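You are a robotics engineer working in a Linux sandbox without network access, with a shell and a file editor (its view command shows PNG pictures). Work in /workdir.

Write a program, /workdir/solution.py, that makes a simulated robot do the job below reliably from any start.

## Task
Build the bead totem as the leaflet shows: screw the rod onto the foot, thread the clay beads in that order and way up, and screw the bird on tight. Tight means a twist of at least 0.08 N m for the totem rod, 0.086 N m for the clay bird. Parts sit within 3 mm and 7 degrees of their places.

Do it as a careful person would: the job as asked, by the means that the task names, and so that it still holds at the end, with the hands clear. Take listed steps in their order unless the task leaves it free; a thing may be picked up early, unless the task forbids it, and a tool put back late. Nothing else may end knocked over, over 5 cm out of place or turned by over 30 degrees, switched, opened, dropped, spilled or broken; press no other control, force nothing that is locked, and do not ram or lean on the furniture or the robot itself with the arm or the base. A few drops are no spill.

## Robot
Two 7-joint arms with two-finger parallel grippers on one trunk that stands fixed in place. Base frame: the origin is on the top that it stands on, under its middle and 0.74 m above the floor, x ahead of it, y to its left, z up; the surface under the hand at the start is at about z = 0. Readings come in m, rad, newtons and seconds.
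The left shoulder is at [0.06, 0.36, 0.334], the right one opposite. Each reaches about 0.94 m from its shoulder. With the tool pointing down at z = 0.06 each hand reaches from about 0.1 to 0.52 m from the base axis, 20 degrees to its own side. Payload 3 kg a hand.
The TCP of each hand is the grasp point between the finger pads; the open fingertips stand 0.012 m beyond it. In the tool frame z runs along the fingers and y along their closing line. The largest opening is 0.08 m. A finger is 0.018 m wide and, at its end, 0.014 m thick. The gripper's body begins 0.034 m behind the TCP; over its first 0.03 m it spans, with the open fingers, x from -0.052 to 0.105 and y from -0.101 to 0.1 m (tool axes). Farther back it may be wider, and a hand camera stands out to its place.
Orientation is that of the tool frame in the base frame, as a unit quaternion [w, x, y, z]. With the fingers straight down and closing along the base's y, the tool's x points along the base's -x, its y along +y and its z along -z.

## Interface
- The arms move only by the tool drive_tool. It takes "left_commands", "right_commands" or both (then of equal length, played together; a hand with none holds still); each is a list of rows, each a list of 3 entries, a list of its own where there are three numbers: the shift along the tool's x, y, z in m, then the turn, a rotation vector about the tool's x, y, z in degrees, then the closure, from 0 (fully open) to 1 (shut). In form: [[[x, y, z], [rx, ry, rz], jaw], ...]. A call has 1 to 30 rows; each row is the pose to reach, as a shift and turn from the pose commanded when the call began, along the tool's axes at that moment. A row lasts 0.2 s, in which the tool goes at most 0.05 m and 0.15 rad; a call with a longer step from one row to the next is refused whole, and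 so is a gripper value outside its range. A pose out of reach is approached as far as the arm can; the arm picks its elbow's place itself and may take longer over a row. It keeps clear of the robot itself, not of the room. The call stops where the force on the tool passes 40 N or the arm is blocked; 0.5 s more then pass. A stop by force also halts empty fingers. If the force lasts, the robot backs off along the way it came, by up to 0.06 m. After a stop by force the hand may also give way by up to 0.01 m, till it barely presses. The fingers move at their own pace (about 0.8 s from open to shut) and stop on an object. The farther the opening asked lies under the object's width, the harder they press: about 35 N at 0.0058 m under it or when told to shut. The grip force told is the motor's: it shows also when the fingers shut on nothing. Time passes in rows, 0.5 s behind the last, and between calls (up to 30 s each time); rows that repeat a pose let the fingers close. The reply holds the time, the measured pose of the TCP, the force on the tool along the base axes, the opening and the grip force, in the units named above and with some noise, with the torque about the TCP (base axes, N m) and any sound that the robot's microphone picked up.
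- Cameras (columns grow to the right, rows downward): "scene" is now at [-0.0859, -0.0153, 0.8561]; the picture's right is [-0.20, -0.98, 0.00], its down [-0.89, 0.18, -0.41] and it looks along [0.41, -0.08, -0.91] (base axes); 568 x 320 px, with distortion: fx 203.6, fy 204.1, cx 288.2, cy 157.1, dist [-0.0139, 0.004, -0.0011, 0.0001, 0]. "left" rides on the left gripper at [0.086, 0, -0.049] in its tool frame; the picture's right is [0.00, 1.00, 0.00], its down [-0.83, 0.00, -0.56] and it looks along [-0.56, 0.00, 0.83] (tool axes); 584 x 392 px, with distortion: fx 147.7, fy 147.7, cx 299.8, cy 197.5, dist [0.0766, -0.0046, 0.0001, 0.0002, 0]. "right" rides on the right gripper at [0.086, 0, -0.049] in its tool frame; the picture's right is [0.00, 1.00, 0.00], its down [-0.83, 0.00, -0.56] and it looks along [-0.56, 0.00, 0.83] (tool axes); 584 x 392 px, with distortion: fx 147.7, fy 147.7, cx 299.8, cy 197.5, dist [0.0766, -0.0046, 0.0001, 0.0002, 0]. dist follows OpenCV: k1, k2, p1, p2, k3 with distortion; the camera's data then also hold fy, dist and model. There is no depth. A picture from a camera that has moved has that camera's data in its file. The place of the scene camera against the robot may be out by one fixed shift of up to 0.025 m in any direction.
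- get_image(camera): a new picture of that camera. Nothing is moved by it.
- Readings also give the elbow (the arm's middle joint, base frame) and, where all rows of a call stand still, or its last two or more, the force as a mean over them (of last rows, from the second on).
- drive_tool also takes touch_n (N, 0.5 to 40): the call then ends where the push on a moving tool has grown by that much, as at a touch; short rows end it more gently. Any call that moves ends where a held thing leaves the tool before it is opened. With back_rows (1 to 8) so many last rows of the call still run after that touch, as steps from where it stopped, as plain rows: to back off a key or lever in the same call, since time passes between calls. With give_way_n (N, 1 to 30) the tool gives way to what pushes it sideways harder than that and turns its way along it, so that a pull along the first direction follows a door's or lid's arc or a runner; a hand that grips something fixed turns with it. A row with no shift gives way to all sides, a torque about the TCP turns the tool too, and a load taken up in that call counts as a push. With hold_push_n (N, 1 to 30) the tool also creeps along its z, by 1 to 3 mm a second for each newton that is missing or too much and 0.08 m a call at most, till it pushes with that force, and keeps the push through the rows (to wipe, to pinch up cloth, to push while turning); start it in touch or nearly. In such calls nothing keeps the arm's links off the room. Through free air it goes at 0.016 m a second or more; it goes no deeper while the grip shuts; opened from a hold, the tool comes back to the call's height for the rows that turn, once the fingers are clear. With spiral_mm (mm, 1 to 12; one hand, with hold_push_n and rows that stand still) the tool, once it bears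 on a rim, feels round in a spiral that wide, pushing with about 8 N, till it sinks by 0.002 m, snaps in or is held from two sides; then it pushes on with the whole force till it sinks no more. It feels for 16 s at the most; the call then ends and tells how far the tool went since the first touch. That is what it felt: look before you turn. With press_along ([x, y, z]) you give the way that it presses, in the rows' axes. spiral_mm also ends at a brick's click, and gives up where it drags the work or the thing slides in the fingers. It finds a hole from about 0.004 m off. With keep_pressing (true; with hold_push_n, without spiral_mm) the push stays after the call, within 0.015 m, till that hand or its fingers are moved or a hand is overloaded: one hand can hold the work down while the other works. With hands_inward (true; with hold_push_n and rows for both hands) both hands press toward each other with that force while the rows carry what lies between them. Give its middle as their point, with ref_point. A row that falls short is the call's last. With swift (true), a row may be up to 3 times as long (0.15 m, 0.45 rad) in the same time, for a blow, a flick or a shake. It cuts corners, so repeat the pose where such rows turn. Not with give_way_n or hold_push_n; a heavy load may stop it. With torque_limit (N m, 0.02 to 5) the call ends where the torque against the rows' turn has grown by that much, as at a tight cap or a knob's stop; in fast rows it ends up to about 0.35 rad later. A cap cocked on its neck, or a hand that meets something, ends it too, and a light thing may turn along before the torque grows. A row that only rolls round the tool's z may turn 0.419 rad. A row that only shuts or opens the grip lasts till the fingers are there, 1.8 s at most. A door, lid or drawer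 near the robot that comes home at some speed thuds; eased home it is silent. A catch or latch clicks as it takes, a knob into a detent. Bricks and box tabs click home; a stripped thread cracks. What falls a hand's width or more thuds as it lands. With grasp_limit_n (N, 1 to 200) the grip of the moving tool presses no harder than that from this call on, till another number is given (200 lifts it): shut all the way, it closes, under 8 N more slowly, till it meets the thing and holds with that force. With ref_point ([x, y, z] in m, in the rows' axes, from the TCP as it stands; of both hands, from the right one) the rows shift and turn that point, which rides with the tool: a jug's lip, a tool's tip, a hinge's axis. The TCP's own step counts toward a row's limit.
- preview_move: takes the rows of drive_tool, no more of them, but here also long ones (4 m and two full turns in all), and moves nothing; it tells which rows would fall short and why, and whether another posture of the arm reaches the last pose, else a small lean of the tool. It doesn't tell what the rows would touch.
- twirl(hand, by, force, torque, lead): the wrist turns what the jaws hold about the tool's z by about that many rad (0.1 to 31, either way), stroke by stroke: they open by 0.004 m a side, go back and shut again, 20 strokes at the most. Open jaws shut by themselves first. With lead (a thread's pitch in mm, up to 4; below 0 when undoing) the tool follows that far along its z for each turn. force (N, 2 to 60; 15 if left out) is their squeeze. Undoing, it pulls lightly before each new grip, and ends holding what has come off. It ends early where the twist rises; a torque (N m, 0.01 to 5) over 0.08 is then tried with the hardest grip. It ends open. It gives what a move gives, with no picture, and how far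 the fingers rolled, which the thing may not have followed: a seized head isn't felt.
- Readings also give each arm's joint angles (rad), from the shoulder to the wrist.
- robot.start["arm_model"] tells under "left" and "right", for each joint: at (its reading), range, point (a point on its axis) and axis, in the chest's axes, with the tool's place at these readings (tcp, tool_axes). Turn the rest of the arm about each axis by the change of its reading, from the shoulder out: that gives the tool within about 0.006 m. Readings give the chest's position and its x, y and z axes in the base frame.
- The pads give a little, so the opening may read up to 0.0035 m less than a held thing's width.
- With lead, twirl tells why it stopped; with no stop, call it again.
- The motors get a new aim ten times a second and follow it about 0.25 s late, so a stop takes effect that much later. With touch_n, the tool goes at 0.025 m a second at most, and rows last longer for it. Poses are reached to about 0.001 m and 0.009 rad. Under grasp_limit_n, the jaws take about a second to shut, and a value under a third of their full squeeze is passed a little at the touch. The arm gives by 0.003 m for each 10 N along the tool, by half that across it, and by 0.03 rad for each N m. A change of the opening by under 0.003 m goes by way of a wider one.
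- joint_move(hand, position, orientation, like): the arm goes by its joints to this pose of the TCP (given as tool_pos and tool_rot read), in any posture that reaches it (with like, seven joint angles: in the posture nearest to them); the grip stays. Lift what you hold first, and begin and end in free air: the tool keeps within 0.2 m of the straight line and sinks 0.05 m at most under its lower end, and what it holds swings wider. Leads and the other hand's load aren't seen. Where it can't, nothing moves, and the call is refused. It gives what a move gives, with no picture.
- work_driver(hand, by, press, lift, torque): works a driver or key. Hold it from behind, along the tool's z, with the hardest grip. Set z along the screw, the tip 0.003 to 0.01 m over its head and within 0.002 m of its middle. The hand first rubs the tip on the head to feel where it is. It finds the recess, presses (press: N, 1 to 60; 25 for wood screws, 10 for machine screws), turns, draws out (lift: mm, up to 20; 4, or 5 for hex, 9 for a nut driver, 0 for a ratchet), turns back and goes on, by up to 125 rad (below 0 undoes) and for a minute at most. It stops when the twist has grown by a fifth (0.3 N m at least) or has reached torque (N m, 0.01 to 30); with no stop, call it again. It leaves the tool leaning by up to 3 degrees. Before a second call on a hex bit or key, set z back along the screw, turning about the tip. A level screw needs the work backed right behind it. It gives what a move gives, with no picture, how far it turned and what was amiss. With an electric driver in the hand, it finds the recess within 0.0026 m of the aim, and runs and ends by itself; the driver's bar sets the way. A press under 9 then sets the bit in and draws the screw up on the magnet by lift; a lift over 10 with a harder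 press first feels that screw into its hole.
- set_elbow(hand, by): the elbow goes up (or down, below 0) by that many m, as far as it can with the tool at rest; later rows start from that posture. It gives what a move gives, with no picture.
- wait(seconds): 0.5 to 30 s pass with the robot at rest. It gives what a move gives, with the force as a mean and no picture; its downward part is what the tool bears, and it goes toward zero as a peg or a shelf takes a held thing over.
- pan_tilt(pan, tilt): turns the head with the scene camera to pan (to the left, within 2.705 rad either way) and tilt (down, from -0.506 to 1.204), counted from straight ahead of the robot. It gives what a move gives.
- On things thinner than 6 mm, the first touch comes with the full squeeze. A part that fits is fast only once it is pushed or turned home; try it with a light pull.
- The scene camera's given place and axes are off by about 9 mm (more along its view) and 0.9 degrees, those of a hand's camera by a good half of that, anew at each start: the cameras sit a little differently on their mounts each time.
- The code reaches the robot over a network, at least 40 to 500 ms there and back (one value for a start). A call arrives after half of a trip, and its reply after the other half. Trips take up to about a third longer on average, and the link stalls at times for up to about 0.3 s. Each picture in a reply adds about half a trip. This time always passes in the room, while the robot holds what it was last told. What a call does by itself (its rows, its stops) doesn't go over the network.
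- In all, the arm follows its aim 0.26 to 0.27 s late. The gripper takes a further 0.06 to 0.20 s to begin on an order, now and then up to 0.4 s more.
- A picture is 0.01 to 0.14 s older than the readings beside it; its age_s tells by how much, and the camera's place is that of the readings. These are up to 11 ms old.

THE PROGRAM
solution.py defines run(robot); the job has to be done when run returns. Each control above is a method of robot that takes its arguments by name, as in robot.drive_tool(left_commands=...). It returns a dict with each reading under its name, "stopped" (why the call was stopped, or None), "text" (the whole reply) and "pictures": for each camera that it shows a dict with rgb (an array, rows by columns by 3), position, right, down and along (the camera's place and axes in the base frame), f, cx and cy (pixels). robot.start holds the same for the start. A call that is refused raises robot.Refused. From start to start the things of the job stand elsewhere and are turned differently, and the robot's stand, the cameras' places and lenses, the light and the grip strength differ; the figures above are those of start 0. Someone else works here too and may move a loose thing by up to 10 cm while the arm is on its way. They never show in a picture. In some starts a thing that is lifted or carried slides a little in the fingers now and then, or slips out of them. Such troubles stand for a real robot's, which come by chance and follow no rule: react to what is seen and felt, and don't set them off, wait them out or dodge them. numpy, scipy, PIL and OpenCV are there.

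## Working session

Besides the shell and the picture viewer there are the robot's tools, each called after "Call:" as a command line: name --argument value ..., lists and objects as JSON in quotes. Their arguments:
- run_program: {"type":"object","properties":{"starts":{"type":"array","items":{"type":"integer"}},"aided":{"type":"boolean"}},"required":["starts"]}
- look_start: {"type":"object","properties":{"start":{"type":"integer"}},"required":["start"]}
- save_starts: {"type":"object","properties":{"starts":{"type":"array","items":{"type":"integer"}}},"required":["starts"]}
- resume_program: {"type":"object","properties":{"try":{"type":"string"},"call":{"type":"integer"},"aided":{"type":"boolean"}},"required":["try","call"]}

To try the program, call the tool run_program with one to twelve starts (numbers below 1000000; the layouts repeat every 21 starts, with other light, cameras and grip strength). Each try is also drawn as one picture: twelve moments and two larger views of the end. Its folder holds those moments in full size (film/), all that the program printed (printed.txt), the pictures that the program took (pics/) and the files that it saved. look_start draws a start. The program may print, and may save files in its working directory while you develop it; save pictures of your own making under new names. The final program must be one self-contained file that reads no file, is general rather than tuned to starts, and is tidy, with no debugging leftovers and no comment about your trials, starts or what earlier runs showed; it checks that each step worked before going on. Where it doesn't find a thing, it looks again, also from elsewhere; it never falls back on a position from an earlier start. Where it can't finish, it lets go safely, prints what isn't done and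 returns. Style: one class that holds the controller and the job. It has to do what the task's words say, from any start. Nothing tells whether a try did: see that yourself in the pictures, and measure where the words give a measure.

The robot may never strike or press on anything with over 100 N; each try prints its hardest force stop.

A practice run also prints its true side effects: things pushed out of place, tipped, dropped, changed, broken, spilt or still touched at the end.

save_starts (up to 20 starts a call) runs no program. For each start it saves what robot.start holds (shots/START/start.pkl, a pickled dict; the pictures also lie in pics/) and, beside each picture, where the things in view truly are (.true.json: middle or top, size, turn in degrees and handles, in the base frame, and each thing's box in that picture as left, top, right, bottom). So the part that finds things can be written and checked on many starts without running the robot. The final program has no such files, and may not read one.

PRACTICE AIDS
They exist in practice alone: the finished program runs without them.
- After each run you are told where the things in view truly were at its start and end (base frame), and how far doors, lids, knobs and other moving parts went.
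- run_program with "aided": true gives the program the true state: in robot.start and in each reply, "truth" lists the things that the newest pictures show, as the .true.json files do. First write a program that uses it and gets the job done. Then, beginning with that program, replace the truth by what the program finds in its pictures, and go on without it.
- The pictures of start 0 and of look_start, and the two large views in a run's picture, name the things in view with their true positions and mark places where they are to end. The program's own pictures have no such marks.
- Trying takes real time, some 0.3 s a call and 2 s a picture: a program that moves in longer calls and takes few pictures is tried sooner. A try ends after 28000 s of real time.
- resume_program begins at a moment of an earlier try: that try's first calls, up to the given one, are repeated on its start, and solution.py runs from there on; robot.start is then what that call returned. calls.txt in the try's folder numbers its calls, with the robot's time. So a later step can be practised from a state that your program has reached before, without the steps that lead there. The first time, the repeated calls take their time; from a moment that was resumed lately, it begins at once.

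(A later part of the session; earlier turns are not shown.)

```bash
cd /workdir; cat src/5_see.py src/6_find.py
```

```text
    # ------------------------------------------------------------------ cameras

    def look(self, hand):
        """A new view from a hand's camera, taken at rest."""
        self.command("wait", seconds=0.5)
        return self.make_view(hand, self.robot.get_image(camera=hand)["pictures"][hand])

    def make_view(self, hand, picture):
        """A picture with its camera, the robot as it stood, and its colours set right by the table's."""
        stated = self.frame(picture["position"])
        stated[:3, :3] = np.column_stack([picture["right"], picture["down"], picture["along"]])
        arms = [self.arm_balls(arm, self.joints(arm), self.opening(arm)) for arm in HANDS]
        balls = np.vstack([STAND_BALLS / 1000] + [np.column_stack([middles[0], radii - 0.002]) for middles, radii in arms])
        view = SimpleNamespace(
            hand=hand, stated=stated, pose=stated @ self.camera_error[hand], rgb=np.ascontiguousarray(picture["rgb"]),
            focus=np.array([picture["f"], picture.get("fy", picture["f"])]),
            centre=np.array([picture["cx"], picture["cy"]]), lens=np.array(picture.get("dist", np.zeros(5)), float),
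            robot=balls[np.linalg.norm(balls[:, :3] - stated[:3, 3], axis=1) > balls[:, 3] + 0.035], masks={})
        table = self.grid((0.1, 0.42), (-0.5, 0.4), 0.01).reshape(-1, 3)
        wood = self.sample(view.rgb, self.project(view, table[self.visible(view, table)]))
        if len(wood) > 150:
            self.gain[hand] = TABLE_RGB / np.median(wood, 0)
        balanced = (view.rgb * self.gain[hand]).astype(np.float32)
        view.hsv = cv2.cvtColor(balanced, cv2.COLOR_RGB2HSV)
        view.lab = cv2.cvtColor(cv2.GaussianBlur(0.85 * balanced, (0, 0), 0.5), cv2.COLOR_RGB2Lab) * np.float32([0.4, 1, 1])
        return view

    @staticmethod
    def grid(xs, ys, step, z=0.0):
        x, y = np.meshgrid(np.arange(*xs, step), np.arange(*ys, step), indexing="ij")
        return np.dstack([x, y, np.full_like(x, z)])

    @staticmethod
    def project(view, points):
        local = (np.asarray(points) - view.pose[:3, 3]) @ view.pose[:3, :3]
        flat = local[..., :2] / np.maximum(local[..., 2:], 0.36 * np.linalg.norm(local[..., :2], axis=-1, keepdims=True))
        square = (flat ** 2).sum(-1, keepdims=True)
        k1, k2, p1, p2, k3 = view.lens
        bent = flat * (1 + square * (k1 + square * (k2 + square * k3)) + 2 * flat @ [[p2], [p1]]) + square * [p2, p1]
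        return bent * view.focus + view.centre

    @staticmethod
    def sample(image, pixels):
        if not pixels.size:
            return np.zeros(pixels.shape[:-1] + image.shape[2:])
        values = cv2.remap(image, np.float32(pixels).reshape(len(pixels), -1, 2), None, cv2.INTER_CUBIC,
                           borderMode=cv2.BORDER_REPLICATE)
        return values.reshape(pixels.shape[:-1] + image.shape[2:])

    @staticmethod
    def mask(view, colour):
        """Where the view shows this colour."""
        if colour not in view.masks:
            (first, last), (palest, purest), (darkest, brightest) = COLOURS[colour]
            hue, purity, light = np.moveaxis(view.hsv, -1, 0)
            view.masks[colour] = np.float32(((hue - first) % 360 <= last - first) & (purity >= palest)
                                            & (purity <= purest) & (light >= darkest) & (light <= brightest))
        return view.masks[colour]

    def visible(self, view, points, things=()):
        """Which points lie in the picture, hidden neither by the robot, a leaflet nor these (name, pose) pairs."""
        pixels, eye = self.project(view, points), view.pose[:3, 3]
        seen = ((pixels > 3) & (pixels < np.array(view.rgb.shape[1::-1]) - 4)).all(1)
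        balls = np.vstack([view.robot] + [(*self.middle(name, pose), self.radius(name)) for name, pose in things])
        rays, toward = points - eye, balls[:, :3] - eye
        lengths = (rays ** 2).sum(1, keepdims=True)
        along = rays @ toward.T
        share = (along / lengths).clip(0, 1)
        seen &= ((toward ** 2).sum(1) - 2 * share * along + share ** 2 * lengths > balls[:, 3] ** 2).all(1)
        for pose in self.leaflets:
            start, steps = self.apply(np.linalg.inv(pose), eye), rays @ pose[:3, :3]
            normal = np.array([-LEAFLET_HEIGHT, 0, LEAFLET_DEPTH])
            share = -(start @ normal) / (steps @ normal + 1e-12)
            _, y, z = (start + share[:, None] * steps).T
            seen &= (share < 0) | (share > 1.02) | (abs(y) > LEAFLET_WIDTH / 2 + 0.01) | (z > LEAFLET_HEIGHT + 0.01)
        return seen

    def calibrate(self, hand, views):
        """Finds how the camera sits on its mount, and tells whether the views had enough in common for that.

        The rays to a spot that is seen in two views have to meet.
        """
        finder, spots = cv2.SIFT_create(contrastThreshold=0.015, enable_precise_upscale=True), []
        for view in views:
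            keys, marks = finder.detectAndCompute(cv2.cvtColor(view.rgb, cv2.COLOR_RGB2GRAY), None)
            flat = (np.array([key.pt for key in keys]) - view.centre) / view.focus
            flat = cv2.undistortPointsIter(flat[:, None], np.eye(3), view.lens, None, None, (3, 60, 1e-8))[:, 0]
            rays = np.column_stack([flat, np.ones(len(flat))])
            spots.append((rays / np.linalg.norm(rays, axis=1, keepdims=True), np.sqrt(marks / marks.sum(1, keepdims=True))))
        pairs = [((i, j), (spots[i][0][best.queryIdx], spots[j][0][best.trainIdx]))
                 for i in range(len(views)) for j in range(i)
                 for best, second in cv2.BFMatcher().knnMatch(spots[i][1], spots[j][1], k=2)
                 if best.distance < 0.8 * second.distance]
        if len(pairs) < 60:
            return False
        index, rays = (np.array(column) for column in zip(*pairs))
        stated = np.array([view.stated for view in views])

        def misses(error, chosen):
            poses = (stated @ self.frame(error[:3], error[3:]))[index[chosen]]
            one, two = np.einsum("nvij,nvj->vni", poses[..., :3, :3], rays[chosen])
            base = poses[:, 0, :3, 3] - poses[:, 1, :3, 3]
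            scale = np.sqrt((np.cross(one, base) ** 2 + np.cross(two, base) ** 2).sum(1))
            return views[0].focus[0] * (np.cross(one, two) * base).sum(1) / scale

        error = np.zeros(6)
        for gate, noise in ((6, 1), (1.5, 0.2), (0.8, 0.12)):
            chosen = abs(misses(error, slice(None))) < gate
            error = least_squares(misses, error, args=(chosen,), loss="cauchy", f_scale=noise, x_scale="jac").x
        self.camera_error[hand] = self.frame(error[:3], error[3:])
        for view in views:
            view.pose = view.stated @ self.camera_error[hand]
        return chosen.sum() > 80

    # ------------------------------------------------------------------ matching shapes to views

    def rim(self, view, piece, pose):
        """Points along the outline of a convex piece, their pixels and the outward directions there."""
        pixels = self.project(view, self.apply(pose, piece))
        order = cv2.convexHull(np.float32(pixels), returnPoints=False)[:, 0]
        order = np.append(order, order[0])
        sides = np.diff(pixels[order], axis=0)
        lengths = np.linalg.norm(sides, axis=1, keepdims=True) + 1e-9
        run = np.append(0, np.cumsum(lengths))
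        steps = np.arange(0, run[-1], max(1.5, run[-1] / 300))
        points = np.column_stack([np.interp(steps, run, values) for values in piece[order].T])
        outward = (sides[:, ::-1] * (1, -1) / lengths)[np.searchsorted(run[1:-1], steps)]
        return points, self.project(view, self.apply(pose, points)), outward

    def outline(self, view, name, pose):
        """Points along the visible outline of a thing and round a bead's bore, the outward directions there,
        which of the points are the bore's, and the share of all points that is visible."""
        rims = [self.rim(view, piece, pose) for piece in self.shapes[name]]
        outermost = [np.min([(pixels @ outward.T - (rim * outward).sum(1)).max(1) for _, rim, outward in rims], 0) > -0.01
                     for _, pixels, _ in rims]
        count = sum(map(len, outermost))
        level = self.apply(np.linalg.inv(pose), view.pose[:3, 3])[2]
        face = np.clip(level, 0, self.height(name))
        if name in BEADS and abs(level - face) > 0.2 * np.linalg.norm((view.pose - pose)[:3, 3]):
            rims.append(self.rim(view, self.shapes["bore"][0] + face * UP, pose))
        points, _, normals = map(np.vstack, zip(*rims))
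        seen = self.visible(view, self.apply(pose, points), self.others(name))
        seen[:count] &= np.concatenate(outermost)
        return points[seen], normals[seen], np.flatnonzero(seen) >= count, seen.mean()

    def edges(self, view, name, pose, reach):
        """The outline with the sharpest change of colour within reach (pixels) of each point."""
        points, normals, _, _ = self.outline(view, name, pose)
        pixels, steps = self.project(view, self.apply(pose, points)), np.arange(-reach - 0.5, reach + 0.51, 0.25)
        across = self.sample(view.lab, pixels[:, None] + steps[:, None] * normals[:, None])
        change = np.linalg.norm(across[:, 4:] - across[:, :-4], axis=2)
        peak = change.argmax(1)
        weights = (peak > 0) * (peak < change.shape[1] - 1) * (change.max(1) / 5).clip(0, 1)
        return points, normals, pixels + steps[peak + 2, None] * normals, weights

    def match(self, views, name, poses, shifts=np.zeros((1, 3))):
        """Tries each pose with each shift. Returns the best score, about 1 at most, and that pose.

        An outline scores where it lies on an edge with the thing's colour inside and not outside,
        a bore where it is darker than its rim. Of the rod, only the nut has a colour.
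        """
        scores = np.zeros((len(poses), len(shifts)))
        for row, pose in zip(scores, poses):
            darker = []
            for view in views:
                points, normals, bore, share = self.outline(view, name, self.shifted(pose, shifts.mean(0)))
                pixels = self.project(view, self.apply(pose, points) + shifts[:, None])
                step, colour = (self.sample(image, pixels - 1.3 * normals) - self.sample(image, pixels + 1.3 * normals)
                                for image in (view.lab, self.mask(view, name)))
                edge = 1 - 5 / (5 + np.linalg.norm(step, axis=2))
                fits = (1.1 * edge + 1.5 * colour) * min(1, 1.15 * share) if name == "rod" else 0.6 * edge + 0.4 * colour
                row += fits @ ~bore / ((~bore).sum() + 1) / len(views)
                darker += list(np.tanh(-step[:, bore, 0].T / 4))
            row += 0.25 * sum(darker) / (len(darker) + 3)
        pose, shift = np.unravel_index(scores.argmax(), scores.shape)
        return scores.max(), self.shifted(poses[pose], shifts[shift])

    def varied(self, pose, axes, change):
        """The pose shifted and turned by six numbers that count in the given frame."""
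        return axes @ self.frame(change[:3], change[3:]) @ np.linalg.inv(axes) @ pose

    def fit(self, views, name, pose, axes, spread, reaches=(2.5, 1.5)):
        """Lays the outline of a thing on the edges in the views. The spread tells how far off the pose may be."""
        spread, change = np.array(spread), np.zeros(6)
        for reach in reaches:
            found = [self.edges(view, name, self.varied(pose, axes, change * spread), reach) for view in views]

            def misses(trial, found=found):
                moved = self.varied(pose, axes, trial * spread)
                off = np.concatenate([((self.project(view, self.apply(moved, points)) - pixels) * normals).sum(1) * weights
                                      for view, (points, normals, pixels, weights) in zip(views, found)])
                return np.append(0.4 * np.sign(off) * np.sqrt(np.log1p((off / 0.4) ** 2)), trial)

            change = least_squares(misses, change, diff_step=None, ftol=1e-4, max_nfev=15).x
        return self.varied(pose, axes, change * spread)

    # ------------------------------------------------------------------ finding things

    def table_maps(self, views, colours, z):
        """For each colour, the share of the views that show it on each cell of a level at this height."""
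        cells = self.grid(*MAP_AREA, MAP_CELL, z)
        coarse = cells[2::4, 2::4]
        counts, sums = np.zeros(cells.shape[:2], np.float32), dict.fromkeys(colours, 0)
        for view in views:
            rays = coarse - view.pose[:3, 3]
            seen = self.visible(view, coarse.reshape(-1, 3)).reshape(coarse.shape[:2])
            seen = np.float32(seen & (-rays[..., 2] > 0.4 * np.linalg.norm(rays, axis=2)))
            seen, pixels = cv2.resize(seen, counts.shape[::-1], interpolation=cv2.INTER_NEAREST), self.project(view, cells)
            counts += seen
            for colour in colours:
                sums[colour] += seen * self.sample(self.mask(view, colour), pixels)
        return cells * (1, 1, 0), {colour: total / np.maximum(counts, 1.5) for colour, total in sums.items()}

    def blobs(self, cells, shares, radius):
        """The spots round which the map shows a patch of this radius, the clearest first."""
        steps = np.arange(-int(radius / MAP_CELL) - 7, int(radius / MAP_CELL) + 8) * MAP_CELL
        distance = np.hypot(*np.meshgrid(steps, steps))
        inside, ring = distance < radius, abs(distance - radius - 0.011) < 0.005
        score = cv2.filter2D(shares, -1, inside / inside.sum() - ring / ring.sum())
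        if "foot" in self.places:
            score *= self.from_foot(cells) < WORK_RANGE
        peaks = (score == ndimage.maximum_filter(score, 15)) & (score > 0.15)
        return cells[peaks][np.argsort(-score[peaks])]

    def others(self, name):
        """The beads and the bird, as far as they may hide this thing."""
        things = {**self.places, **{part: self.seat(part) for part in self.mounted}}
        things.update({held[0]: self.tool(hand) @ held[1] for hand, held in self.held.items() if held})
        return [(other, pose) for other, pose in things.items() if other not in (name, "foot", "rod")]

    def showing(self, views, name, pose, share=0.85):
        """The nearest views that show this share of a thing."""
        corners = self.apply(pose, np.vstack(self.shapes[name])[::5])
        seen = [view for view in views if self.visible(view, corners, self.others(name)).mean() > share]
        return sorted(seen, key=lambda view: np.linalg.norm(view.pose[:3, 3] - pose[:3, 3]))[:6]

    def nearby(self, step, count):
        """Level shifts of so many steps to each side."""
        return step * self.grid((-count, count + 1), (-count, count + 1), 1.0).reshape(-1, 3)

    def refine(self, views, name, pose, step=0.0012):
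        """The score and the pose of a thing that rests near this pose."""
        pose = self.match(views, name, [pose], self.nearby(step, 4))[1]
        turn = 0.15 * (name in YAW_CHOICES or abs(pose[2, 2]) < 0.99)
        fitted = self.fit(views, name, pose, self.frame(pose[:3, 3]), (0.004, 0.004, 0.0007, 0, 0, turn))
        return self.match(views, name, [fitted])[0], self.at_height(fitted, pose[2, 3])

    def turned_round(self, name, pose):
        """The pose in all its turns about the vertical that look different."""
        yaws = YAW_CHOICES.get(name, [0]) if abs(pose[2, 2]) > 0.99 else range(0, 360, 2 if name == "rod" else 15)
        return np.array([self.frame(turn=yaw * UP) @ pose for yaw in np.radians(yaws)])

    def identify(self, views, name, spot, stance):
        """The score and pose with which a part, resting in this stance, matches what lies at a spot.

        It scores less where something else has been seen before.
        """
        near = self.showing(views, name, self.shifted(stance, spot), 0.6)
        if not near:
            return 0, stance
        pose = self.match(near, name, self.shifted(self.turned_round(name, stance), spot), self.nearby(0.004, 1))[1]
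        score, pose = self.refine(near, name, pose, 0.002)
        taken = np.linalg.norm(self.clutter[:, :2] - spot[:2], axis=1) < self.clutter[:, 2]
        return score - 0.25 * (taken.any() and stance[2, 3] != HOLDER_TOP), pose

    def find_parts(self, views, names, within=np.inf, fallen=False):
        """Looks for parts in the views, so far from their last places at most; returns those found."""
        cells, maps = self.table_maps(views, names, 0.016)
        found = []
        for name in names:
            stances = [np.eye(4)] + [self.frame(HOLDER_TOP * UP)] * (name == "rod")
            if fallen:
                stances += [self.resting(name, self.frame(turn=(*turn, 0))) for turn in np.radians(FALLEN.get(name, [(0, 90)]))]
            spots = self.blobs(cells, maps[name], 0.016 if name == "bird" else self.radius(name))
            spots = spots[np.linalg.norm(spots - self.places.get(name, np.eye(4))[:3, 3], axis=1) < within]
            matches = [self.identify(views, name, spot, stance) for spot in spots[:4] for stance in stances]
            score, pose = max(matches, key=lambda match: match[0] + 0.02 * (match[1][2, 2] > 0.99), default=(0, None))
            if score > LEAST_SCORE[name]:
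                self.places[name] = pose
                found.append(name)
        return found

    def find_leaflets(self, views):
        """The leaflets stand where paper meets the table along a line of their width."""
        self.leaflets = []
        cells, maps = self.table_maps(views, ("paper", "table"), 0.0)
        steps = np.arange(-104, 105) * MAP_CELL
        x, y = np.meshgrid(steps, steps, indexing="ij")
        yaws, scores = np.radians(np.arange(-20, 21, 2)), []
        for yaw in yaws:
            deep, wide = x * np.cos(yaw) + y * np.sin(yaw), abs(y * np.cos(yaw) - x * np.sin(yaw)) - LEAFLET_WIDTH / 2
            face, front = (abs(deep - 0.012) < 0.012) & (wide < 0), (abs(deep + 0.012) < 0.012) & (wide < 0)
            ends = (abs(deep - 0.012) < 0.012) & (abs(wide - 0.02) < 0.02)
            scores.append(cv2.filter2D(maps["paper"], -1, (1.0 * face - front - ends) / face.sum())
                          * cv2.filter2D(maps["table"], -1, front / front.sum()))
        scores, found = np.array(scores), []
        while scores.max() > 0.25:
            turn, row, column = np.unravel_index(scores.argmax(), scores.shape)
            pose = self.frame(cells[row, column], yaws[turn] * UP)
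            found.append(self.fit(views, "leaflet", pose, pose, (0.01, 0.02, 0, 0, 0, 0.04), reaches=(6, 3)))
            scores[:, abs(cells[..., 1] - pose[1, 3]) < LEAFLET_WIDTH] = 0
        self.leaflets = found

    def find_clutter(self, views):
        """All else that lies on the table is taken to be somewhat taller than it is wide."""
        cells, maps = self.table_maps(views, ("table",), 0.005)
        patches = ndimage.label(ndimage.binary_opening(ndimage.binary_closing(maps["table"] > 0.35), iterations=3))[0]
        table = patches == np.bincount(patches.ravel())[1:].argmax() + 1
        islands, count = ndimage.label(ndimage.binary_fill_holes(table) & ~table)
        self.clutter, columns = np.zeros((0, 4)), []
        for label in range(1, count + 1):
            points = cells[islands == label]
            points = points[(self.room_distance(points) > 0.012) & (self.from_foot(points) < WORK_RANGE)]
            if len(points) > 25:
                first, second, third, _ = cv2.boxPoints(cv2.minAreaRect(np.float32(1000 * points[:, :2]))) / 1000
                across, along = sorted([second - first, third - second], key=np.linalg.norm)
                width, length = np.linalg.norm(across) + MAP_CELL, np.linalg.norm(along) + MAP_CELL
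                for share in np.linspace(-0.5, 0.5, int(1.5 * length / width + 0.3)) * (1 - width / length):
                    columns.append((*((first + third) / 2 + share * along), 0.6 * width, 1.3 * width))
        self.clutter = np.array(columns).reshape(-1, 4)

    def survey(self, scatter=0.0):
        """Views of the whole table from both hands."""
        views = []
        for hand in HANDS:
            self.park(OTHER[hand])
            for x, y, z, *angles in SURVEY:
                place = self.random.normal((x, SIDE[hand] * y, z), (scatter, scatter, 0))
                pose = self.pointing(place, *np.radians(angles) * (SIDE[hand], 1))
                if self.enter(self.rate_routes(hand, [[pose]], FULL_OPENING, count=40)):
                    views.append(self.look(hand))
            self.park(hand)
        return views

    def take_stock(self):
        """Raises the hands, finds how their cameras sit, and finds all that stands on the table."""
        for hand in HANDS:
            self.move(hand, self.at_height(self.tool(hand), 0.37))
        views = []
        for scatter in (0, 0.03, 0.06):
            views += self.survey(scatter)
            calibrated = [self.calibrate(hand, [view for view in views if view.hand == hand]) for hand in HANDS]
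            self.find_leaflets(views)
            self.find_parts(views, ("foot", *PARTS))
            if all(calibrated) and self.leaflets and len(self.places) > len(PARTS):
                break
        self.require("foot" in self.places, "the foot is nowhere to be seen")
        self.find_clutter(views)

    def look_round(self, spot, height):
        """Views of a spot from three sides, with the hand at least so high."""
        views = []
        for side in (60, 180, 300):
            poses = [[self.shifted(self.pointing((*spot[:2], z), yaw, tilt), out * np.array([np.cos(yaw), np.sin(yaw), 0]))]
                     for z in (height, 0.3) for yaw in np.radians([side - 30, side, side + 30])
                     for out, tilt in ((0.08, 0), (0.03, 0.25))]
            ways = [way for hand in HANDS for way in self.rate_routes(hand, poses, FULL_OPENING, count=16)]
            for way in ways:
                way.cost += 15 * way.route[0, 2, 3]
            way = self.enter(ways)
            if way:
                views.append(self.look(way.hand))
        for hand in HANDS:
            self.park(hand)
        return views

    def seek(self, name):
        """Looks for a part round its last place or all over the table; tells whether it was seen from close by."""
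        for _ in range(5):
            last = self.places.get(name)
            views = self.survey(0.04) if last is None else self.look_round(last[:3, 3], self.height(name) + 0.08)
            self.places.pop(name, None)
            self.find_parts(views, list(self.places), 0.15)
            if self.find_parts(views, [name], fallen=True) and last is not None:
                if np.linalg.norm((self.places[name] - last)[:2, 3]) < 0.05:
                    return True
        return False

    def notice_changes(self, view):
        """Looks for the things that the view does not show in their places; tells whether any were moved."""
        before = dict(self.places)
        missed = [name for name, pose in before.items()
                  if self.match([view], name, [pose], self.nearby(0.0015, 2))[0] < LEAST_SCORE[name]]
        return any(np.linalg.norm((self.places[name] - before[name])[:3, 3]) > 0.01
                   for name in self.find_parts([view], missed, 0.13))
```

```bash
cd /workdir; cat src/7_skills.py src/8_job.py src/9_run.py
```

```text
    # ------------------------------------------------------------------ picking and setting down

    def approach(self, plan, failure):
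        """Travels to the start of a planned way and looks; plans anew if something has been moved meanwhile."""
        for _ in range(4):
            way = self.enter(plan())
            self.require(way, failure)
            view = self.look(way.hand)
            if not self.notice_changes(view):
                break
        return way, view

    def grip_choices(self, name):
        """Sets of grips as (tool poses, width, whether the part can be mounted so), the best first.

        A fallen part is gripped so that the hand can right it. The last sets only get a part out of a tight spot.
        """
        def around(leans, spins, levels=(np.mean(GRIPS[name][1:3]),), pad=PAD, pose=self.places[name]):
            return [pose @ self.pointing(level * UP, spin, lean) @ self.frame(-pad)
                    for lean in np.radians(leans) for spin in np.radians(spins) for level in levels]

        place, (width, _, _, count) = self.places[name], GRIPS[name]
        square, oblique = np.arange(count) * 360 / count, np.arange(0, 360, 11.25)
        tilt, down = np.degrees([self.tilt_of(place), np.arctan2(-place[2, 1], -place[2, 0])])
        if tilt > 20:
            spins = down + np.arange(0, 360 if tilt > 170 else 1, 30)
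            levels = (0.075, 0.095, 0.115) if name == "rod" else (np.mean(GRIPS[name][1:3]),)
            for lean, side in ((-27, 1), (48, -1), (-20, 1), (40, -1), (-10, 1), (0, 1), (20, -1), (0, -1), (20, 1)):
                grips = around([lean + side * tilt], spins + 90 - 90 * side, levels, 1.7 * PAD)
                yield grips, 0.058 if name == "bird" else width, False
        else:
            yield around([0], square), width, True
            for leans in ([15, -15], [30, -25, 42]):
                yield around(leans, square), width, name in BEADS
            if name in PROFILES:
                yield around([0, 15, -15, 30, -25, 42], oblique), width, True
        if name == "bird":
            oblique = oblique[abs(oblique % 180 - 90) > 20]
        level = self.frame(self.middle(name, place), self.yaw_of(place) * UP)
        for leans in ([0, 20, -20], [35, -27, 45], [50, 55, 60]) * (name != "rod"):
            yield around(leans, oblique, [0], 2 * PAD, level), min(2 * self.radius(name), 0.054), False

    def gripping_route(self, grip):
        """The tool poses clear above a grip and at it, raised as far as the fingertips and the gripper's body need."""
        corners = self.apply(grip, [(-0.009, 0, 0.012), (0.009, 0, 0.012), (-0.0545, 0, -0.043)])
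        grip = self.shifted(grip, max(0, 0.0036 - corners[:, 2].min()) * UP)
        return [grip @ self.frame((0, 0, 0.05 / grip[2, 2])), grip]

    def ways_to_grip(self, name):
        """The ways of either hand to a part, as upright as there is room for."""
        ways = []
        mounting = {hand: self.mounting_cost(hand, name) for hand in HANDS}
        for rank, (grips, width, final) in enumerate(self.grip_choices(name)):
            routes = [self.gripping_route(grip) for grip in grips]
            opening = min(FULL_OPENING, width + 0.02)
            for hand in HANDS:
                for way in self.rate_routes(hand, routes, opening, skip=(name,), count=max(10, min(40, 400 // len(routes)))):
                    way.cost += 1.5 * rank + (mounting[hand] if final else 12 if name == "rod" else 5)
                    way.cost += 3 * sum(abs(way.route[1] - failed).max() < 0.3 for failed in self.failed_grips)
                    way.opening, way.final = opening, final
                    ways.append(way)
            if sum(way.cost < 3 + 1.5 * rank for way in ways) > 4:
                break
        return ways

    def pick(self, name):
        """Picks a part up from the table; tells with which hand and whether it can be mounted so."""
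        way, view = self.approach(lambda: self.ways_to_grip(name), f"no hand reaches the {name}")
        hand, mark = way.hand, LANDMARKS.get(name, name)
        near, grip = np.linalg.inv(self.places[name]) @ way.route
        score, pose = self.refine([view], mark, self.places[name])
        self.require(score > LEAST_SCORE[mark], f"the {name} is not where it was")
        self.jaw[hand] = 1 - way.opening / FULL_OPENING
        self.move(hand, pose @ self.between(near, grip, 0.1))
        stopped = self.move(hand, pose @ grip, touch_n=5)
        if not stopped:
            pose = self.fit([view, self.look(hand)], mark, pose, np.eye(4), (0.002, 0.002, 0.0007, 0, 0, 0))
            pose[2, 3] = max(pose[2, 3], self.places[name][2, 3])
            self.settle(hand, pose @ grip, 0.001 if name in BEADS else 0.0005)
            self.set_jaw(hand, 0, CARRY_N)
            in_hand = np.linalg.inv(self.tool(hand)) @ pose
            in_hand[1, 3] *= not way.final
            misfit = way.final and abs(self.opening(hand) - GRIPS[name][0]) > 0.005
            stopped = misfit or self.opening(hand) < EMPTY_OPENING or self.move(hand, pose @ near, 0.05)
        if stopped:
            self.failed_grips.append(way.route[1])
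            self.set_jaw(hand, way.opening)
            self.move(hand, way.route[0])
            self.set_jaw(hand, FULL_OPENING)
        self.require(not stopped, f"the {name} did not come up with the hand")
        self.held[hand], self.taken_from = (name, in_hand), self.places.pop(name)
        return hand, self.check_grip(hand, self.look(hand)) and way.final

    def check_grip(self, hand, view):
        """Tells whether the held part still sits as it was gripped; if it has slid, notes how it sits now."""
        name, grip = self.held[hand]
        self.require(self.opening(hand) > EMPTY_OPENING, f"the {name} slipped out of the fingers")
        tool, mark = self.tool(hand), LANDMARKS.get(name, name)
        pads, drops = tool @ self.frame(PAD), np.arange(-10, 29)[:, None] * -0.0005 * UP
        swung = [self.varied(tool @ grip, pads, (0, 0, 0, 0, angle, 0)) for angle in np.radians(np.arange(-15, 16))]
        score, pose = self.match([view], mark, swung, drops)
        kept = score < 0.32 or self.match([view], mark, [tool @ grip], drops[7:14])[0] > 0.7 * score
        if kept:
            pose = tool @ grip
        if name == "rod":
            pose = self.fit([view], mark, pose, pads, (0, 0, 0, 0.004, 0.01, 0))
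        self.held[hand] = name, np.linalg.inv(tool) @ pose
        return kept

    def free_spots(self, hand):
        """Spots of the table, well apart, where there is the most room for a hand."""
        spots, chosen = self.grid((0.2, 0.47), (-0.45, 0.3), 0.02).reshape(-1, 3), []
        reach = {arm: np.linalg.norm(spots[:, :2] - self.shoulders[arm], axis=1) for arm in HANDS}
        room = np.min([self.room_distance(spots) - 0.06, self.from_foot(spots) - 0.16, 0.46 - self.from_foot(spots),
                       reach["left"] - 0.26, reach["right"] - 0.26, 0.66 - reach[hand]], 0)
        for _ in range(7):
            chosen.append(spots[room.argmax()])
            room[np.linalg.norm(spots - chosen[-1], axis=1) < 0.05] = -1
        return chosen

    def ways_to_set_down(self, hand):
        """The ways to stand the held part on a free spot, as upright as the hand can."""
        (name, grip), spots = self.held[hand], self.free_spots(hand)
        upright = self.lean_of(np.linalg.inv(grip))
        for limit in np.radians([100, 57, 48, 42, 35, 28, 22, 15, 0]):
            downs = [self.resting(name, self.pointing(UP, spin, np.clip(upright, -limit, limit)) @ grip, spot) @ np.linalg.inv(grip)
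                     for spot in spots for spin in np.arange(12) * np.pi / 6]
            ways = self.rate_routes(hand, [[self.shifted(down, 0.05 * UP), down, down @ self.frame((0, 0, -0.06))]
                                           for down in downs], FULL_OPENING, skip=("load",))
            if ways:
                break
        for way in ways:
            way.cost += 0.4 * (way.index // 12)
        return ways

    def set_down(self, hand):
        """Takes the held part to a free spot and leaves it there."""
        name = self.held[hand][0]
        for _ in range(2):
            way, view = self.approach(lambda: self.ways_to_set_down(hand), f"there is no room to set the {name} down")
            if self.check_grip(hand, view):
                break
        self.move(hand, self.shifted(way.route[1], 0.02 * UP))
        self.lower(hand)

    def lower(self, hand):
        """Lowers the held part until it touches, lets go and draws back."""
        name, grip = self.held[hand]
        drop = self.apply(self.tool(hand) @ grip, np.vstack(self.shapes[name]))[:, 2].min() + 0.006
        self.move(hand, self.shifted(self.tool(hand), -drop * UP), max(0.008, drop / 20), touch_n=2.5)
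        self.places[name] = self.tool(hand) @ grip
        self.let_go(hand, FULL_OPENING)
        self.draw_back(hand)

    def let_go(self, hand, opening):
        self.held[hand] = None
        self.set_jaw(hand, opening)

    def draw_back(self, hand, **options):
        self.move(hand, self.tool(hand) @ self.frame((0, 0, -DRAW_BACK)), **options)

    # ------------------------------------------------------------------ bringing a part to the totem

    def ways_to_mount(self, hand):
        """The ways in which a hand can bring what it holds to its seat; a bead as near to it as there is room."""
        name, ways = self.held[hand][0], []
        for rank, gap in enumerate(RELEASE_GAPS):
            routes = [self.threading_route(hand, gap, spin) if name in BEADS else self.screwing_route(hand, spin)
                      for spin in np.arange(32) * np.pi / 16]
            for way in self.rate_routes(hand, routes, min(FULL_OPENING, GRIPS[name][0] + 0.02),
                                        skip=("totem", "foot", "load"), count=16):
                way.cost += 2.5 * rank + 0.7 * bool(way.index * GRIPS[name][3] % 32 and name in BEADS)
                way.gap = gap
                ways.append(way)
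            if any(way.cost < 3.5 + 2.5 * rank for way in ways):
                break
        return ways

    def mounting_cost(self, hand, name):
        """How awkward it would be for this hand to mount a part, gripped from above."""
        self.held[hand] = name, np.linalg.inv(self.pointing((np.mean(GRIPS[name][1:3]) + PAD[2]) * UP, 0))
        costs = [way.cost for way in self.ways_to_mount(hand)]
        self.held[hand] = None
        return min(costs, default=10)

    def on_axis(self, hand, z, spin=None):
        """The tool pose that holds its part upright on the totem's axis with the underside at z."""
        grip = self.held[hand][1]
        spin = self.yaw_of(self.tool(hand) @ grip) if spin is None else spin
        return self.frame((*self.places["foot"][:2, 3], z), spin * UP) @ np.linalg.inv(grip)

    def aim(self, hand, view):
        """Measures where the foot is, unless the held part hides it, and makes sure of the grip."""
        self.require(self.check_grip(hand, view), f"the {self.held[hand][0]} slid in the fingers")
        if self.showing([view], "foot", self.places["foot"], 0.4):
            score, pose = self.refine([view], "foot", self.places["foot"], 0.002)
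            self.require(score > 0.3, "the foot is not where it was")
            self.places["foot"] = pose

    def carry(self, hand, top):
        """Carries the held part to just above the end of the stud or rod at this height."""
        way, view = self.approach(lambda: self.ways_to_mount(hand), "the hand finds no way to the totem")
        self.aim(hand, view)
        self.move(hand, self.on_axis(hand, top + 0.012), 0.1)
        self.aim(hand, self.look(hand))
        return way

    def lift_off(self, hand, top, setback):
        self.move(hand, self.on_axis(hand, top + 0.04), 0.04, give_way_n=1)
        raise RuntimeError(setback)

    def wiggle_down(self, hand, depth):
        """Lowers the tool in small circles, until it bears on something."""
        tool, shares = self.tool(hand), np.linspace(0, 1, 30)
        circles = 0.0012 * np.minimum(1, 10 * np.minimum(shares, 1 - shares)) * np.exp(27j * shares)
        shifts = np.column_stack([circles.real, circles.imag, -depth * shares]) @ tool[:3, :3]
        self.command("drive_tool", **{hand + "_commands": [self.row(hand, self.frame(shift)) for shift in shifts]}, touch_n=9)

    def put_over(self, hand, step, top):
        """Lowers the held part over a step of the stud or rod, giving way to its chamfer. If it catches, it feels round."""
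        name, grip = self.held[hand]
        for count in range(9):
            aside = np.sqrt(count) * np.array([np.cos(2.4 * count), np.sin(2.4 * count), 0])
            self.settle(hand, self.shifted(self.on_axis(hand, step + 0.003), aside * (0.0012 if step == top else 0.0004)))
            if count and step < top:
                self.wiggle_down(hand, 0.008)
            self.move(hand, self.at_height(self.tool(hand), self.on_axis(hand, step - 0.008)[2, 3]), 0.01,
                      touch_n=8 if name in BEADS else 6, give_way_n=1)
            part = self.tool(hand) @ grip
            if part[2, 3] < step - 0.0037:
                self.places["foot"] = self.frame((*part[:2, 3], 0))
                return
        self.lift_off(hand, top, f"the hole of the {name} was not found")

    # ------------------------------------------------------------------ threading

    def threading_route(self, hand, gap, spin=None):
        """Tool poses over the rod, on it, tilted aside, down at the bead's seat and drawn back."""
        name, grip = self.held[hand]
        _, low, high, _ = GRIPS[name]
        pads = self.apply(np.linalg.inv(grip), PAD)[2]
        level = (max(low, pads - 0.009) + min(high, pads + 0.009)) / 2
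        release = max(self.seat(name)[2, 3] + gap, 0.065 - level)
        swivel = max(ROD_TOP - 0.029 - level, release)
        entered = tilted = self.on_axis(hand, swivel, spin)
        if swivel > release:
            tilted = entered @ self.about(self.apply(grip, level * UP), (0, LOWERING_TILT - self.lean_of(entered), 0))
        lowered = self.shifted(tilted, (release - swivel) * UP)
        return [self.on_axis(hand, ROD_TOP + 0.04, spin), entered, tilted, lowered, lowered @ self.frame((0, 0, -DRAW_BACK))]

    def thread(self, hand):
        """Threads the held bead and guides it down. The bead swivels in a light grip as the hand tilts."""
        name = self.held[hand][0]
        gap = self.carry(hand, ROD_TOP).gap
        self.put_over(hand, ROD_TOP, ROD_TOP)
        self.put_over(hand, ROD_SHOULDER, ROD_TOP)
        _, entered, tilted, lowered, _ = self.threading_route(hand, gap)
        self.move(hand, entered, 0.02, touch_n=10, give_way_n=1)
        if self.tool(hand)[2, 3] > entered[2, 3] + 0.005:
            self.lift_off(hand, ROD_TOP, f"the {name} stuck on the rod")
        if tilted is not entered:
            self.set_jaw(hand, 0, PIVOT_N)
            self.move(hand, tilted, 0.06)
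            self.move(hand, lowered, touch_n=10, give_way_n=1)
        self.let_go(hand, min(FULL_OPENING, GRIPS[name][0] + 0.02))
        self.draw_back(hand)
        self.set_jaw(hand, FULL_OPENING)

    # ------------------------------------------------------------------ screwing

    def screwing_route(self, hand, spin):
        top = STUD_TOP if self.held[hand][0] == "rod" else ROD_TOP
        return [self.on_axis(hand, top + 0.04, spin)] + [self.on_axis(hand, top - 0.008, spin - turn)
                                                         for turn in (0, -0.6, 1.4, 3.3)]

    def roll(self, hand, angle, rows, **options):
        """Sets the jaws, then rolls the tool round its own axis; tells why it stopped, if it did."""
        turns = np.linspace(0, angle, rows + 1)[[0, *range(rows + 1), -1]]
        rolls = [[[0, 0, 0], [0, 0, turn], self.jaw[hand]] for turn in np.degrees(turns).tolist()]
        return self.command("drive_tool", **{hand + "_commands": rolls}, **options)

    def rolled(self, hand, home):
        return (self.yaw_of(home) - self.yaw_of(self.tool(hand)) + 1.5) % (2 * np.pi) - 1.5

    def twist(self, hand, angle, torque, **options):
        """Grips hard and turns, giving way sideways; tells whether the twist reached the torque."""
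        self.jaw[hand] = 1.0
        return "torque" in self.roll(hand, angle, 14, torque_limit=torque, grasp_limit_n=200, give_way_n=1, **options)

    def stroke(self, hand, name, home, torque, angle=np.pi):
        """Twists from a fresh grip on the axis. Where the wrist is far on, it first goes back half a turn."""
        self.set_jaw(hand, 0.02 if name == "rod" else FULL_OPENING)
        if self.rolled(hand, home) > 2.75:
            self.roll(hand, -np.pi, 8)
            home[2, 3] -= PITCH / 2
        self.move(hand, home @ self.frame(turn=self.rolled(hand, home) * UP))
        return self.twist(hand, min(angle, np.pi - self.rolled(hand, home)), torque)

    def start_thread(self, hand, top):
        """Gives the held part half a turn under a light push, and makes sure by a light pull that it has taken.

        Returns the tool pose from which the next stroke begins.
        """
        weight = self.now[hand + "_mean force"][2]
        self.put_over(hand, top, top)
        name = self.held[hand][0]
        home = self.on_axis(hand, self.seat(name)[2, 3] + THREAD_LENGTH[name])
        self.twist(hand, np.pi, TIGHT_NM[0], hold_push_n=2)
        turned = self.tool(hand)
        home = self.pointing((*(home + turned)[:2, 3] / 2, home[2, 3]), self.yaw_of(home))
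        for lift in (0.001, 0.0018, 0.0026, 0.0036):
            self.move(hand, self.shifted(turned, lift * UP))
            if self.now[hand + "_mean force"][2] < weight - 1.8:
                self.move(hand, turned)
                return home
        return self.lift_off(hand, top, f"the thread of the {name} did not take")

    def screw(self, hand):
        """Screws the held part on by half turns, and tightens it by short slow strokes."""
        name = self.held[hand][0]
        top = STUD_TOP if name == "rod" else ROD_TOP
        self.set_jaw(hand, 0)
        self.carry(hand, top)
        home = self.start_thread(hand, top)
        self.held[hand] = None
        end, tight, tries = home[2, 3] - THREAD_LENGTH[name], False, 0
        while not tight and tries < 3 and home[2, 3] > end - 2 * PITCH:
            if self.stroke(hand, name, home, SNUG_NM):
                tight = any(self.stroke(hand, name, home, torque, 0.4) for torque in TIGHT_NM)
                tries += 1
        if not tight or home[2, 3] > end + 2 * PITCH:
            self.loose.append(name)
        self.let_go(hand, FULL_OPENING)
        self.draw_back(hand)

    # ------------------------------------------------------------------ the job

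    @staticmethod
    def require(condition, setback):
        if not condition:
            raise RuntimeError(setback)

    def is_seated(self, views, name):
        """Whether the views show a part in its place on the totem."""
        shifts = np.vstack([self.nearby(0.002, 1) + rise * UP for rise in np.arange(-3, 4) * 0.001])
        poses, mark = self.seat(name) @ self.turned_round(name, np.eye(4)), LANDMARKS.get(name, name)
        return self.match(views, mark, poses, shifts)[0] > 0.85 * LEAST_SCORE[mark]

    def check_seat(self, hand, name):
        """Makes sure that the part sits on the totem, if need be by looking from other sides."""
        if not self.is_seated([self.look(hand)], name):
            self.mounted.append(name)
            views = self.look_round(self.places["foot"][:3, 3], 0.3)
            self.find_parts(views, ["foot"], 0.15)
            self.mounted.pop()
            self.require(self.is_seated(views, name), f"the {name} is not seen on the totem")
        self.mounted.append(name)

    def free_hands(self):
        """Sets down what is still held, if need be right under the hand, and takes both hands out of the way."""
        for hand in sorted(HANDS, key=lambda hand: not self.held[hand]):
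            for step in (self.set_down, self.set_down, self.set_down, self.lower):
                if self.held[hand] and self.opening(hand) > EMPTY_OPENING:
                    self.attempt(step, hand)
            if self.held[hand]:
                self.places[self.held[hand][0]] = self.taken_from
            if self.jaw[hand]:
                self.attempt(self.let_go, hand, FULL_OPENING)
                self.draw_back(hand, touch_n=5)
            self.park(hand)

    def attempt(self, step, *arguments):
        try:
            step(*arguments)
        except (RuntimeError, self.robot.Refused) as setback:
            print(f"Setback: {setback}.")

    def add(self, name):
        """Picks a part up and mounts it. One that cannot be mounted from that grip stays in the hand."""
        hand, ready = self.pick(name)
        if ready:
            (self.thread if name in BEADS else self.screw)(hand)
            self.check_seat(hand, name)

    def build(self):
        self.take_stock()
        for name in PARTS:
            self.failed_grips = []
            for count in range(ATTEMPTS):
                if count or name not in self.places:
                    self.require(self.seek(name), f"the {name} is nowhere to be seen")
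                self.attempt(self.add, name)
                self.attempt(self.free_hands)
                if name in self.mounted:
                    break
            self.require(name in self.mounted, f"the {name} would not go on")

    def run(self):
        self.attempt(self.build)
        self.attempt(self.free_hands)
        undone = [f"the {name} is not on the totem" for name in PARTS if name not in self.mounted]
        undone += [f"the {name} is not screwed tight" for name in self.loose]
        print(f"Not done: {'; '.join(undone)}." if undone else "The totem is built.")


def run(robot):
    TotemBuilder(robot).run()
```

```bash
cd /workdir; cat dev/log.py dev/f1.py dev/build.sh dev/p4.py dev/data.py dev/lg.py dev/t2.py
```

```text
class Dev(DevBase):
    def make_view(s, hand, pic):
        s.ncall += 1; who = [f.name for f in traceback.extract_stack()[-5:-2]]
        s.save(pic, hand, {'survey': 'sv'}.get(who[-1], getattr(s, 'cur', '') + '_' + (who[-2] + '0' if who[-1] == 'approach' else who[-1]).replace('_', '')))
        return super().make_view(hand, pic)
    def add(s, name): s.cur = name; s.log('==== ADD', name, 'cpu', round(time.process_time())); return super().add(name)
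    def attempt(s, step, *a):
        try: step(*a)
        except (RuntimeError, s.robot.Refused) as e: s.log('SETBACK', e); print(s.ncall, e)
    def refine(s, views, name, pose, step=0.0012):
        sc, p = super().refine(views, name, pose, step)
        if sc > .45 or traceback.extract_stack()[-2].name != 'identify': s.log('   refine', name, len(views), round(sc, 2), p[:3, 3], 'yaw', round(np.degrees(s.yaw_of(p))), 'tilt', round(np.degrees(s.tilt_of(p))))
        return sc, p
    def match(s, views, name, *a):
        r = super().match(views, name, *a); w = traceback.extract_stack(limit=2)[0].name
        if w in ('check_grip', 'is_seated'): s.log('  ', w, name, round(r[0], 2), r[1][:3, 3])
        return r
    def calibrate(s, h, views):
        ok = super().calibrate(h, views); s.log('calib', h, ok, s.camera_error[h][:3, 3], s.turn_of(s.camera_error[h])); return ok
    def notice_changes(s, v):
        r = super().notice_changes(v)
        if r: s.log('MOVED'); print(s.ncall, 'moved')
        return r
    def check_grip(s, h, v):
        r = super().check_grip(h, v)
        if not r: s.log('SLID', s.held[h][1][:3, 3]); print(s.ncall, 'slid', s.held[h][0])
        return r
    def move(s, h, *a, **o):
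        r = super().move(h, *a, **o)
        if traceback.extract_stack(limit=2)[0].name == 'put_over': s.log('   under', round((s.tool(h) @ s.held[h][1])[2, 3], 4))
        return r
    def twist(s, h, angle, torque, **o):
        y = s.tool(h); r = super().twist(h, angle, torque, **o)
        if r or torque > .08: s.log('   TWIST', s.cur, torque, r, round(np.degrees(s.rolled(h, y)), 1), 'grip', s.now[h + '_finger_force'])
        return r
def run(robot):
    s = Dev(robot); s.run(); print(s.now['clock'], 'cpu', round(time.process_time()))
#!/bin/sh
cd /workdir
if [ $# -gt 0 ]; then cat src/[0-8]*.py dev/devbase.py "$@" > solution.py; else cat src/[0-9]*.py > solution.py; fi
python3 -c "import solution"
"""false scores of the fallen search when the true part is left out"""
import sys; sys.path.insert(0,'/workdir/dev')
from data import *
for r in RUNS[int(sys.argv[1])::int(sys.argv[2])]:
    s,V=survey(r); s.find_leaflets(V); s.find_parts(V,('foot',*S.PARTS)); s.find_clutter(V); out=['true rod %.2f'%s.identify(V,'rod',s.places['rod'][:3,3]*(1,1,0),s.frame(S.HOLDER_TOP*S.UP))[0]]
    cells,maps=s.table_maps(V,S.PARTS,.016)
    for name in ('rod','ball','barrel'):
        true=s.places.pop(name)
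        st=[np.eye(4)]+[s.resting(name,s.frame(turn=(*t,0))) for t in np.radians(S.FALLEN.get(name,[(0,90)]))]
        spots=s.blobs(cells,maps[name],.016 if name=='bird' else s.radius(name)); spots=spots[np.linalg.norm((spots-true[:3,3])[:,:2],axis=1)>.05][:4]
        M=[s.identify(V,name,p,x) for p in spots for x in st]; s.places[name]=true
        if M:
            sc,p=max(M,key=lambda m:m[0])
            if sc>S.LEAST_SCORE[name]-.1: out.append(f"{name} {sc:.2f} {(p[:2,3]-s.places['foot'][:2,3]).round(2)} t{np.degrees(s.tilt_of(p)):.0f}")
    print(r[-8:],' | '.join(out),flush=True)
"""loads saved pictures with cached calibration"""
import sys,pickle,glob,os; sys.path.insert(0,'/workdir/dev'); sys.path.insert(0,'/workdir')
import numpy as np,cv2
np.set_printoptions(precision=2,suppress=True,linewidth=200)
RUNS=sorted(glob.glob('/workdir/runs/01[48]_*'))
def ld(f): return pickle.load(open(f,'rb'))
import solution as S, time
from types import SimpleNamespace as NS
START=ld('/workdir/shots/0/start.pkl')
X=ld('/workdir/dev/X.pkl')
def builder(r):
    cwd=os.getcwd(); os.chdir('/tmp'); s=S.DevBase(NS(start=START)); os.chdir(cwd)
    if r in X: s.camera_error={h:s.frame(x[:3],x[3:]) for h,x in X[r].items()}
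    return s
def view(s,f,state=False):
    d=ld(f); s.now=d['r']; s.truth=d['truth']
    if state:
        for k,v in d['state'].items():
            if k!='camera_error' or os.path.dirname(os.path.abspath(f)) not in X: setattr(s,k,v)
    return s.make_view(d['cam'],d['pic'])
def survey(r):
    s=builder(r); return s,[view(s,f) for f in sorted(glob.glob(r+'/p*_sv.pkl'))[:12]]
def draw(s,v,items,size=(260,260),label=''):
    P=[s.project(v,s.apply(p,s.outline(v,n,p)[0])) for n,p in items]; A=P[0].clip(0,[584,392]); c=(A.min(0)+A.max(0))/2; k=.75*min(size)/np.ptp(A,axis=0).max(); m=np.array(size)/2
    im=cv2.warpAffine(v.rgb[:,:,::-1].copy(),np.array([[-k,0,m[0]+k*c[0]],[0,-k,m[1]+k*c[1]]]),size,flags=cv2.INTER_CUBIC)
    for Q,col in zip(P,[(0,255,0),(255,255,0),(255,0,255)]):
        for u in (c-Q)*k+m: cv2.circle(im,tuple(u.round().astype(int).tolist()),0 if k<3 else 1,col,-1)
    cv2.putText(im,label,(2,12),0,.42,(0,0,0),3); cv2.putText(im,label,(2,12),0,.42,(0,255,255),1); return im
def sheet(ims,cols=6,out='/workdir/v/a.png'):
    ims=list(ims)+[ims[0]*0]*(-len(ims)%cols); cv2.imwrite(out,np.vstack([np.hstack(ims[i:i+cols]) for i in range(0,len(ims),cols)]))
"""lg.py run_start from-to ... : compact log"""
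import sys,re,glob
d=sys.argv[1]; R=[tuple(map(int,a.split('-'))) for a in sys.argv[2:]] or [(0,9999)]; n=0
a,b=d.split('_') if '_' in d else (d,'*')
for l in open(glob.glob(f'runs/{int(a):03d}_start{b}/log.txt')[0]):
    m=re.match(r'#(\d+)',l)
    if m: n=int(m[1])
    if any(x<=n<=y for x,y in R):
        l=l.replace("'stopped': ",'').replace('the force on the tool changed by as much as was asked','TOUCH').replace('the torque grew by the amount asked','TQ').replace(', ',' ')
        l=re.sub(r"stopped in row (\d+) \(\w+ hand\):",r'\1',l); l=re.sub(r'^(#\d+) [\d.]+',r'\1',l)
        l=re.sub(r'(?<![\d])0\.(\d)',r'.\1',l); l=re.sub(r'[\[\]{}\']','',l); l=re.sub(' +',' ',l.rstrip())[:220]
        print(('\n' if not l.startswith(' T ') else ' |')+l,end='')
print()
import sys; sys.path.insert(0,'dev')
from mock import *
import solution as S
os.chdir('/tmp')
for n in map(int,sys.argv[1:]):
    m=Mock(n); s=S.DevBase(m); s.true_world()
    out=[];t=time.time()
    for name in ('rod',)+S.BEADS+('bird',):
        for h in S.HANDS: s.now=m.out(h,np.array(S.PARKED),0); m.r[h+'_opening']=.08
        if name not in s.places: out.append(name+'?'); s.mounted.append(name); continue
        t0=time.time(); c=s.ncall; W=s.ways_to_grip(name); w=s.enter(W)
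        p=s.places.pop(name)
        if not w: out.append(f'{name} NONE {len(W)} {p[:2,3]}'); s.mounted.append(name); continue
        h=w.hand; s.held[h]=name,np.linalg.inv(w.route[1])@p; m.r[h+'_opening']=S.GRIPS[name][0]
        if w.final: T=s.enter(s.ways_to_mount(h))
        else: T=s.enter(s.ways_to_set_down(h))
        s.held[h]=None; s.mounted.append(name)
        if w.cost>5 or not T or T.cost>3 or not w.final or s.ncall-c>7: out.append(f"{name[:3]} {h[0]}{np.degrees(np.arctan2(w.route[1][2,0],-w.route[1][2,2])):.0f} {w.cost:.1f}{'' if w.final else 'R'}/"+(f'{T.cost:.1f}' if T else 'NONE')+f' m{s.ncall-c} {time.time()-t0:.0f}s')
    print(n,'|'.join(out),round(time.time()-t),flush=True)
```

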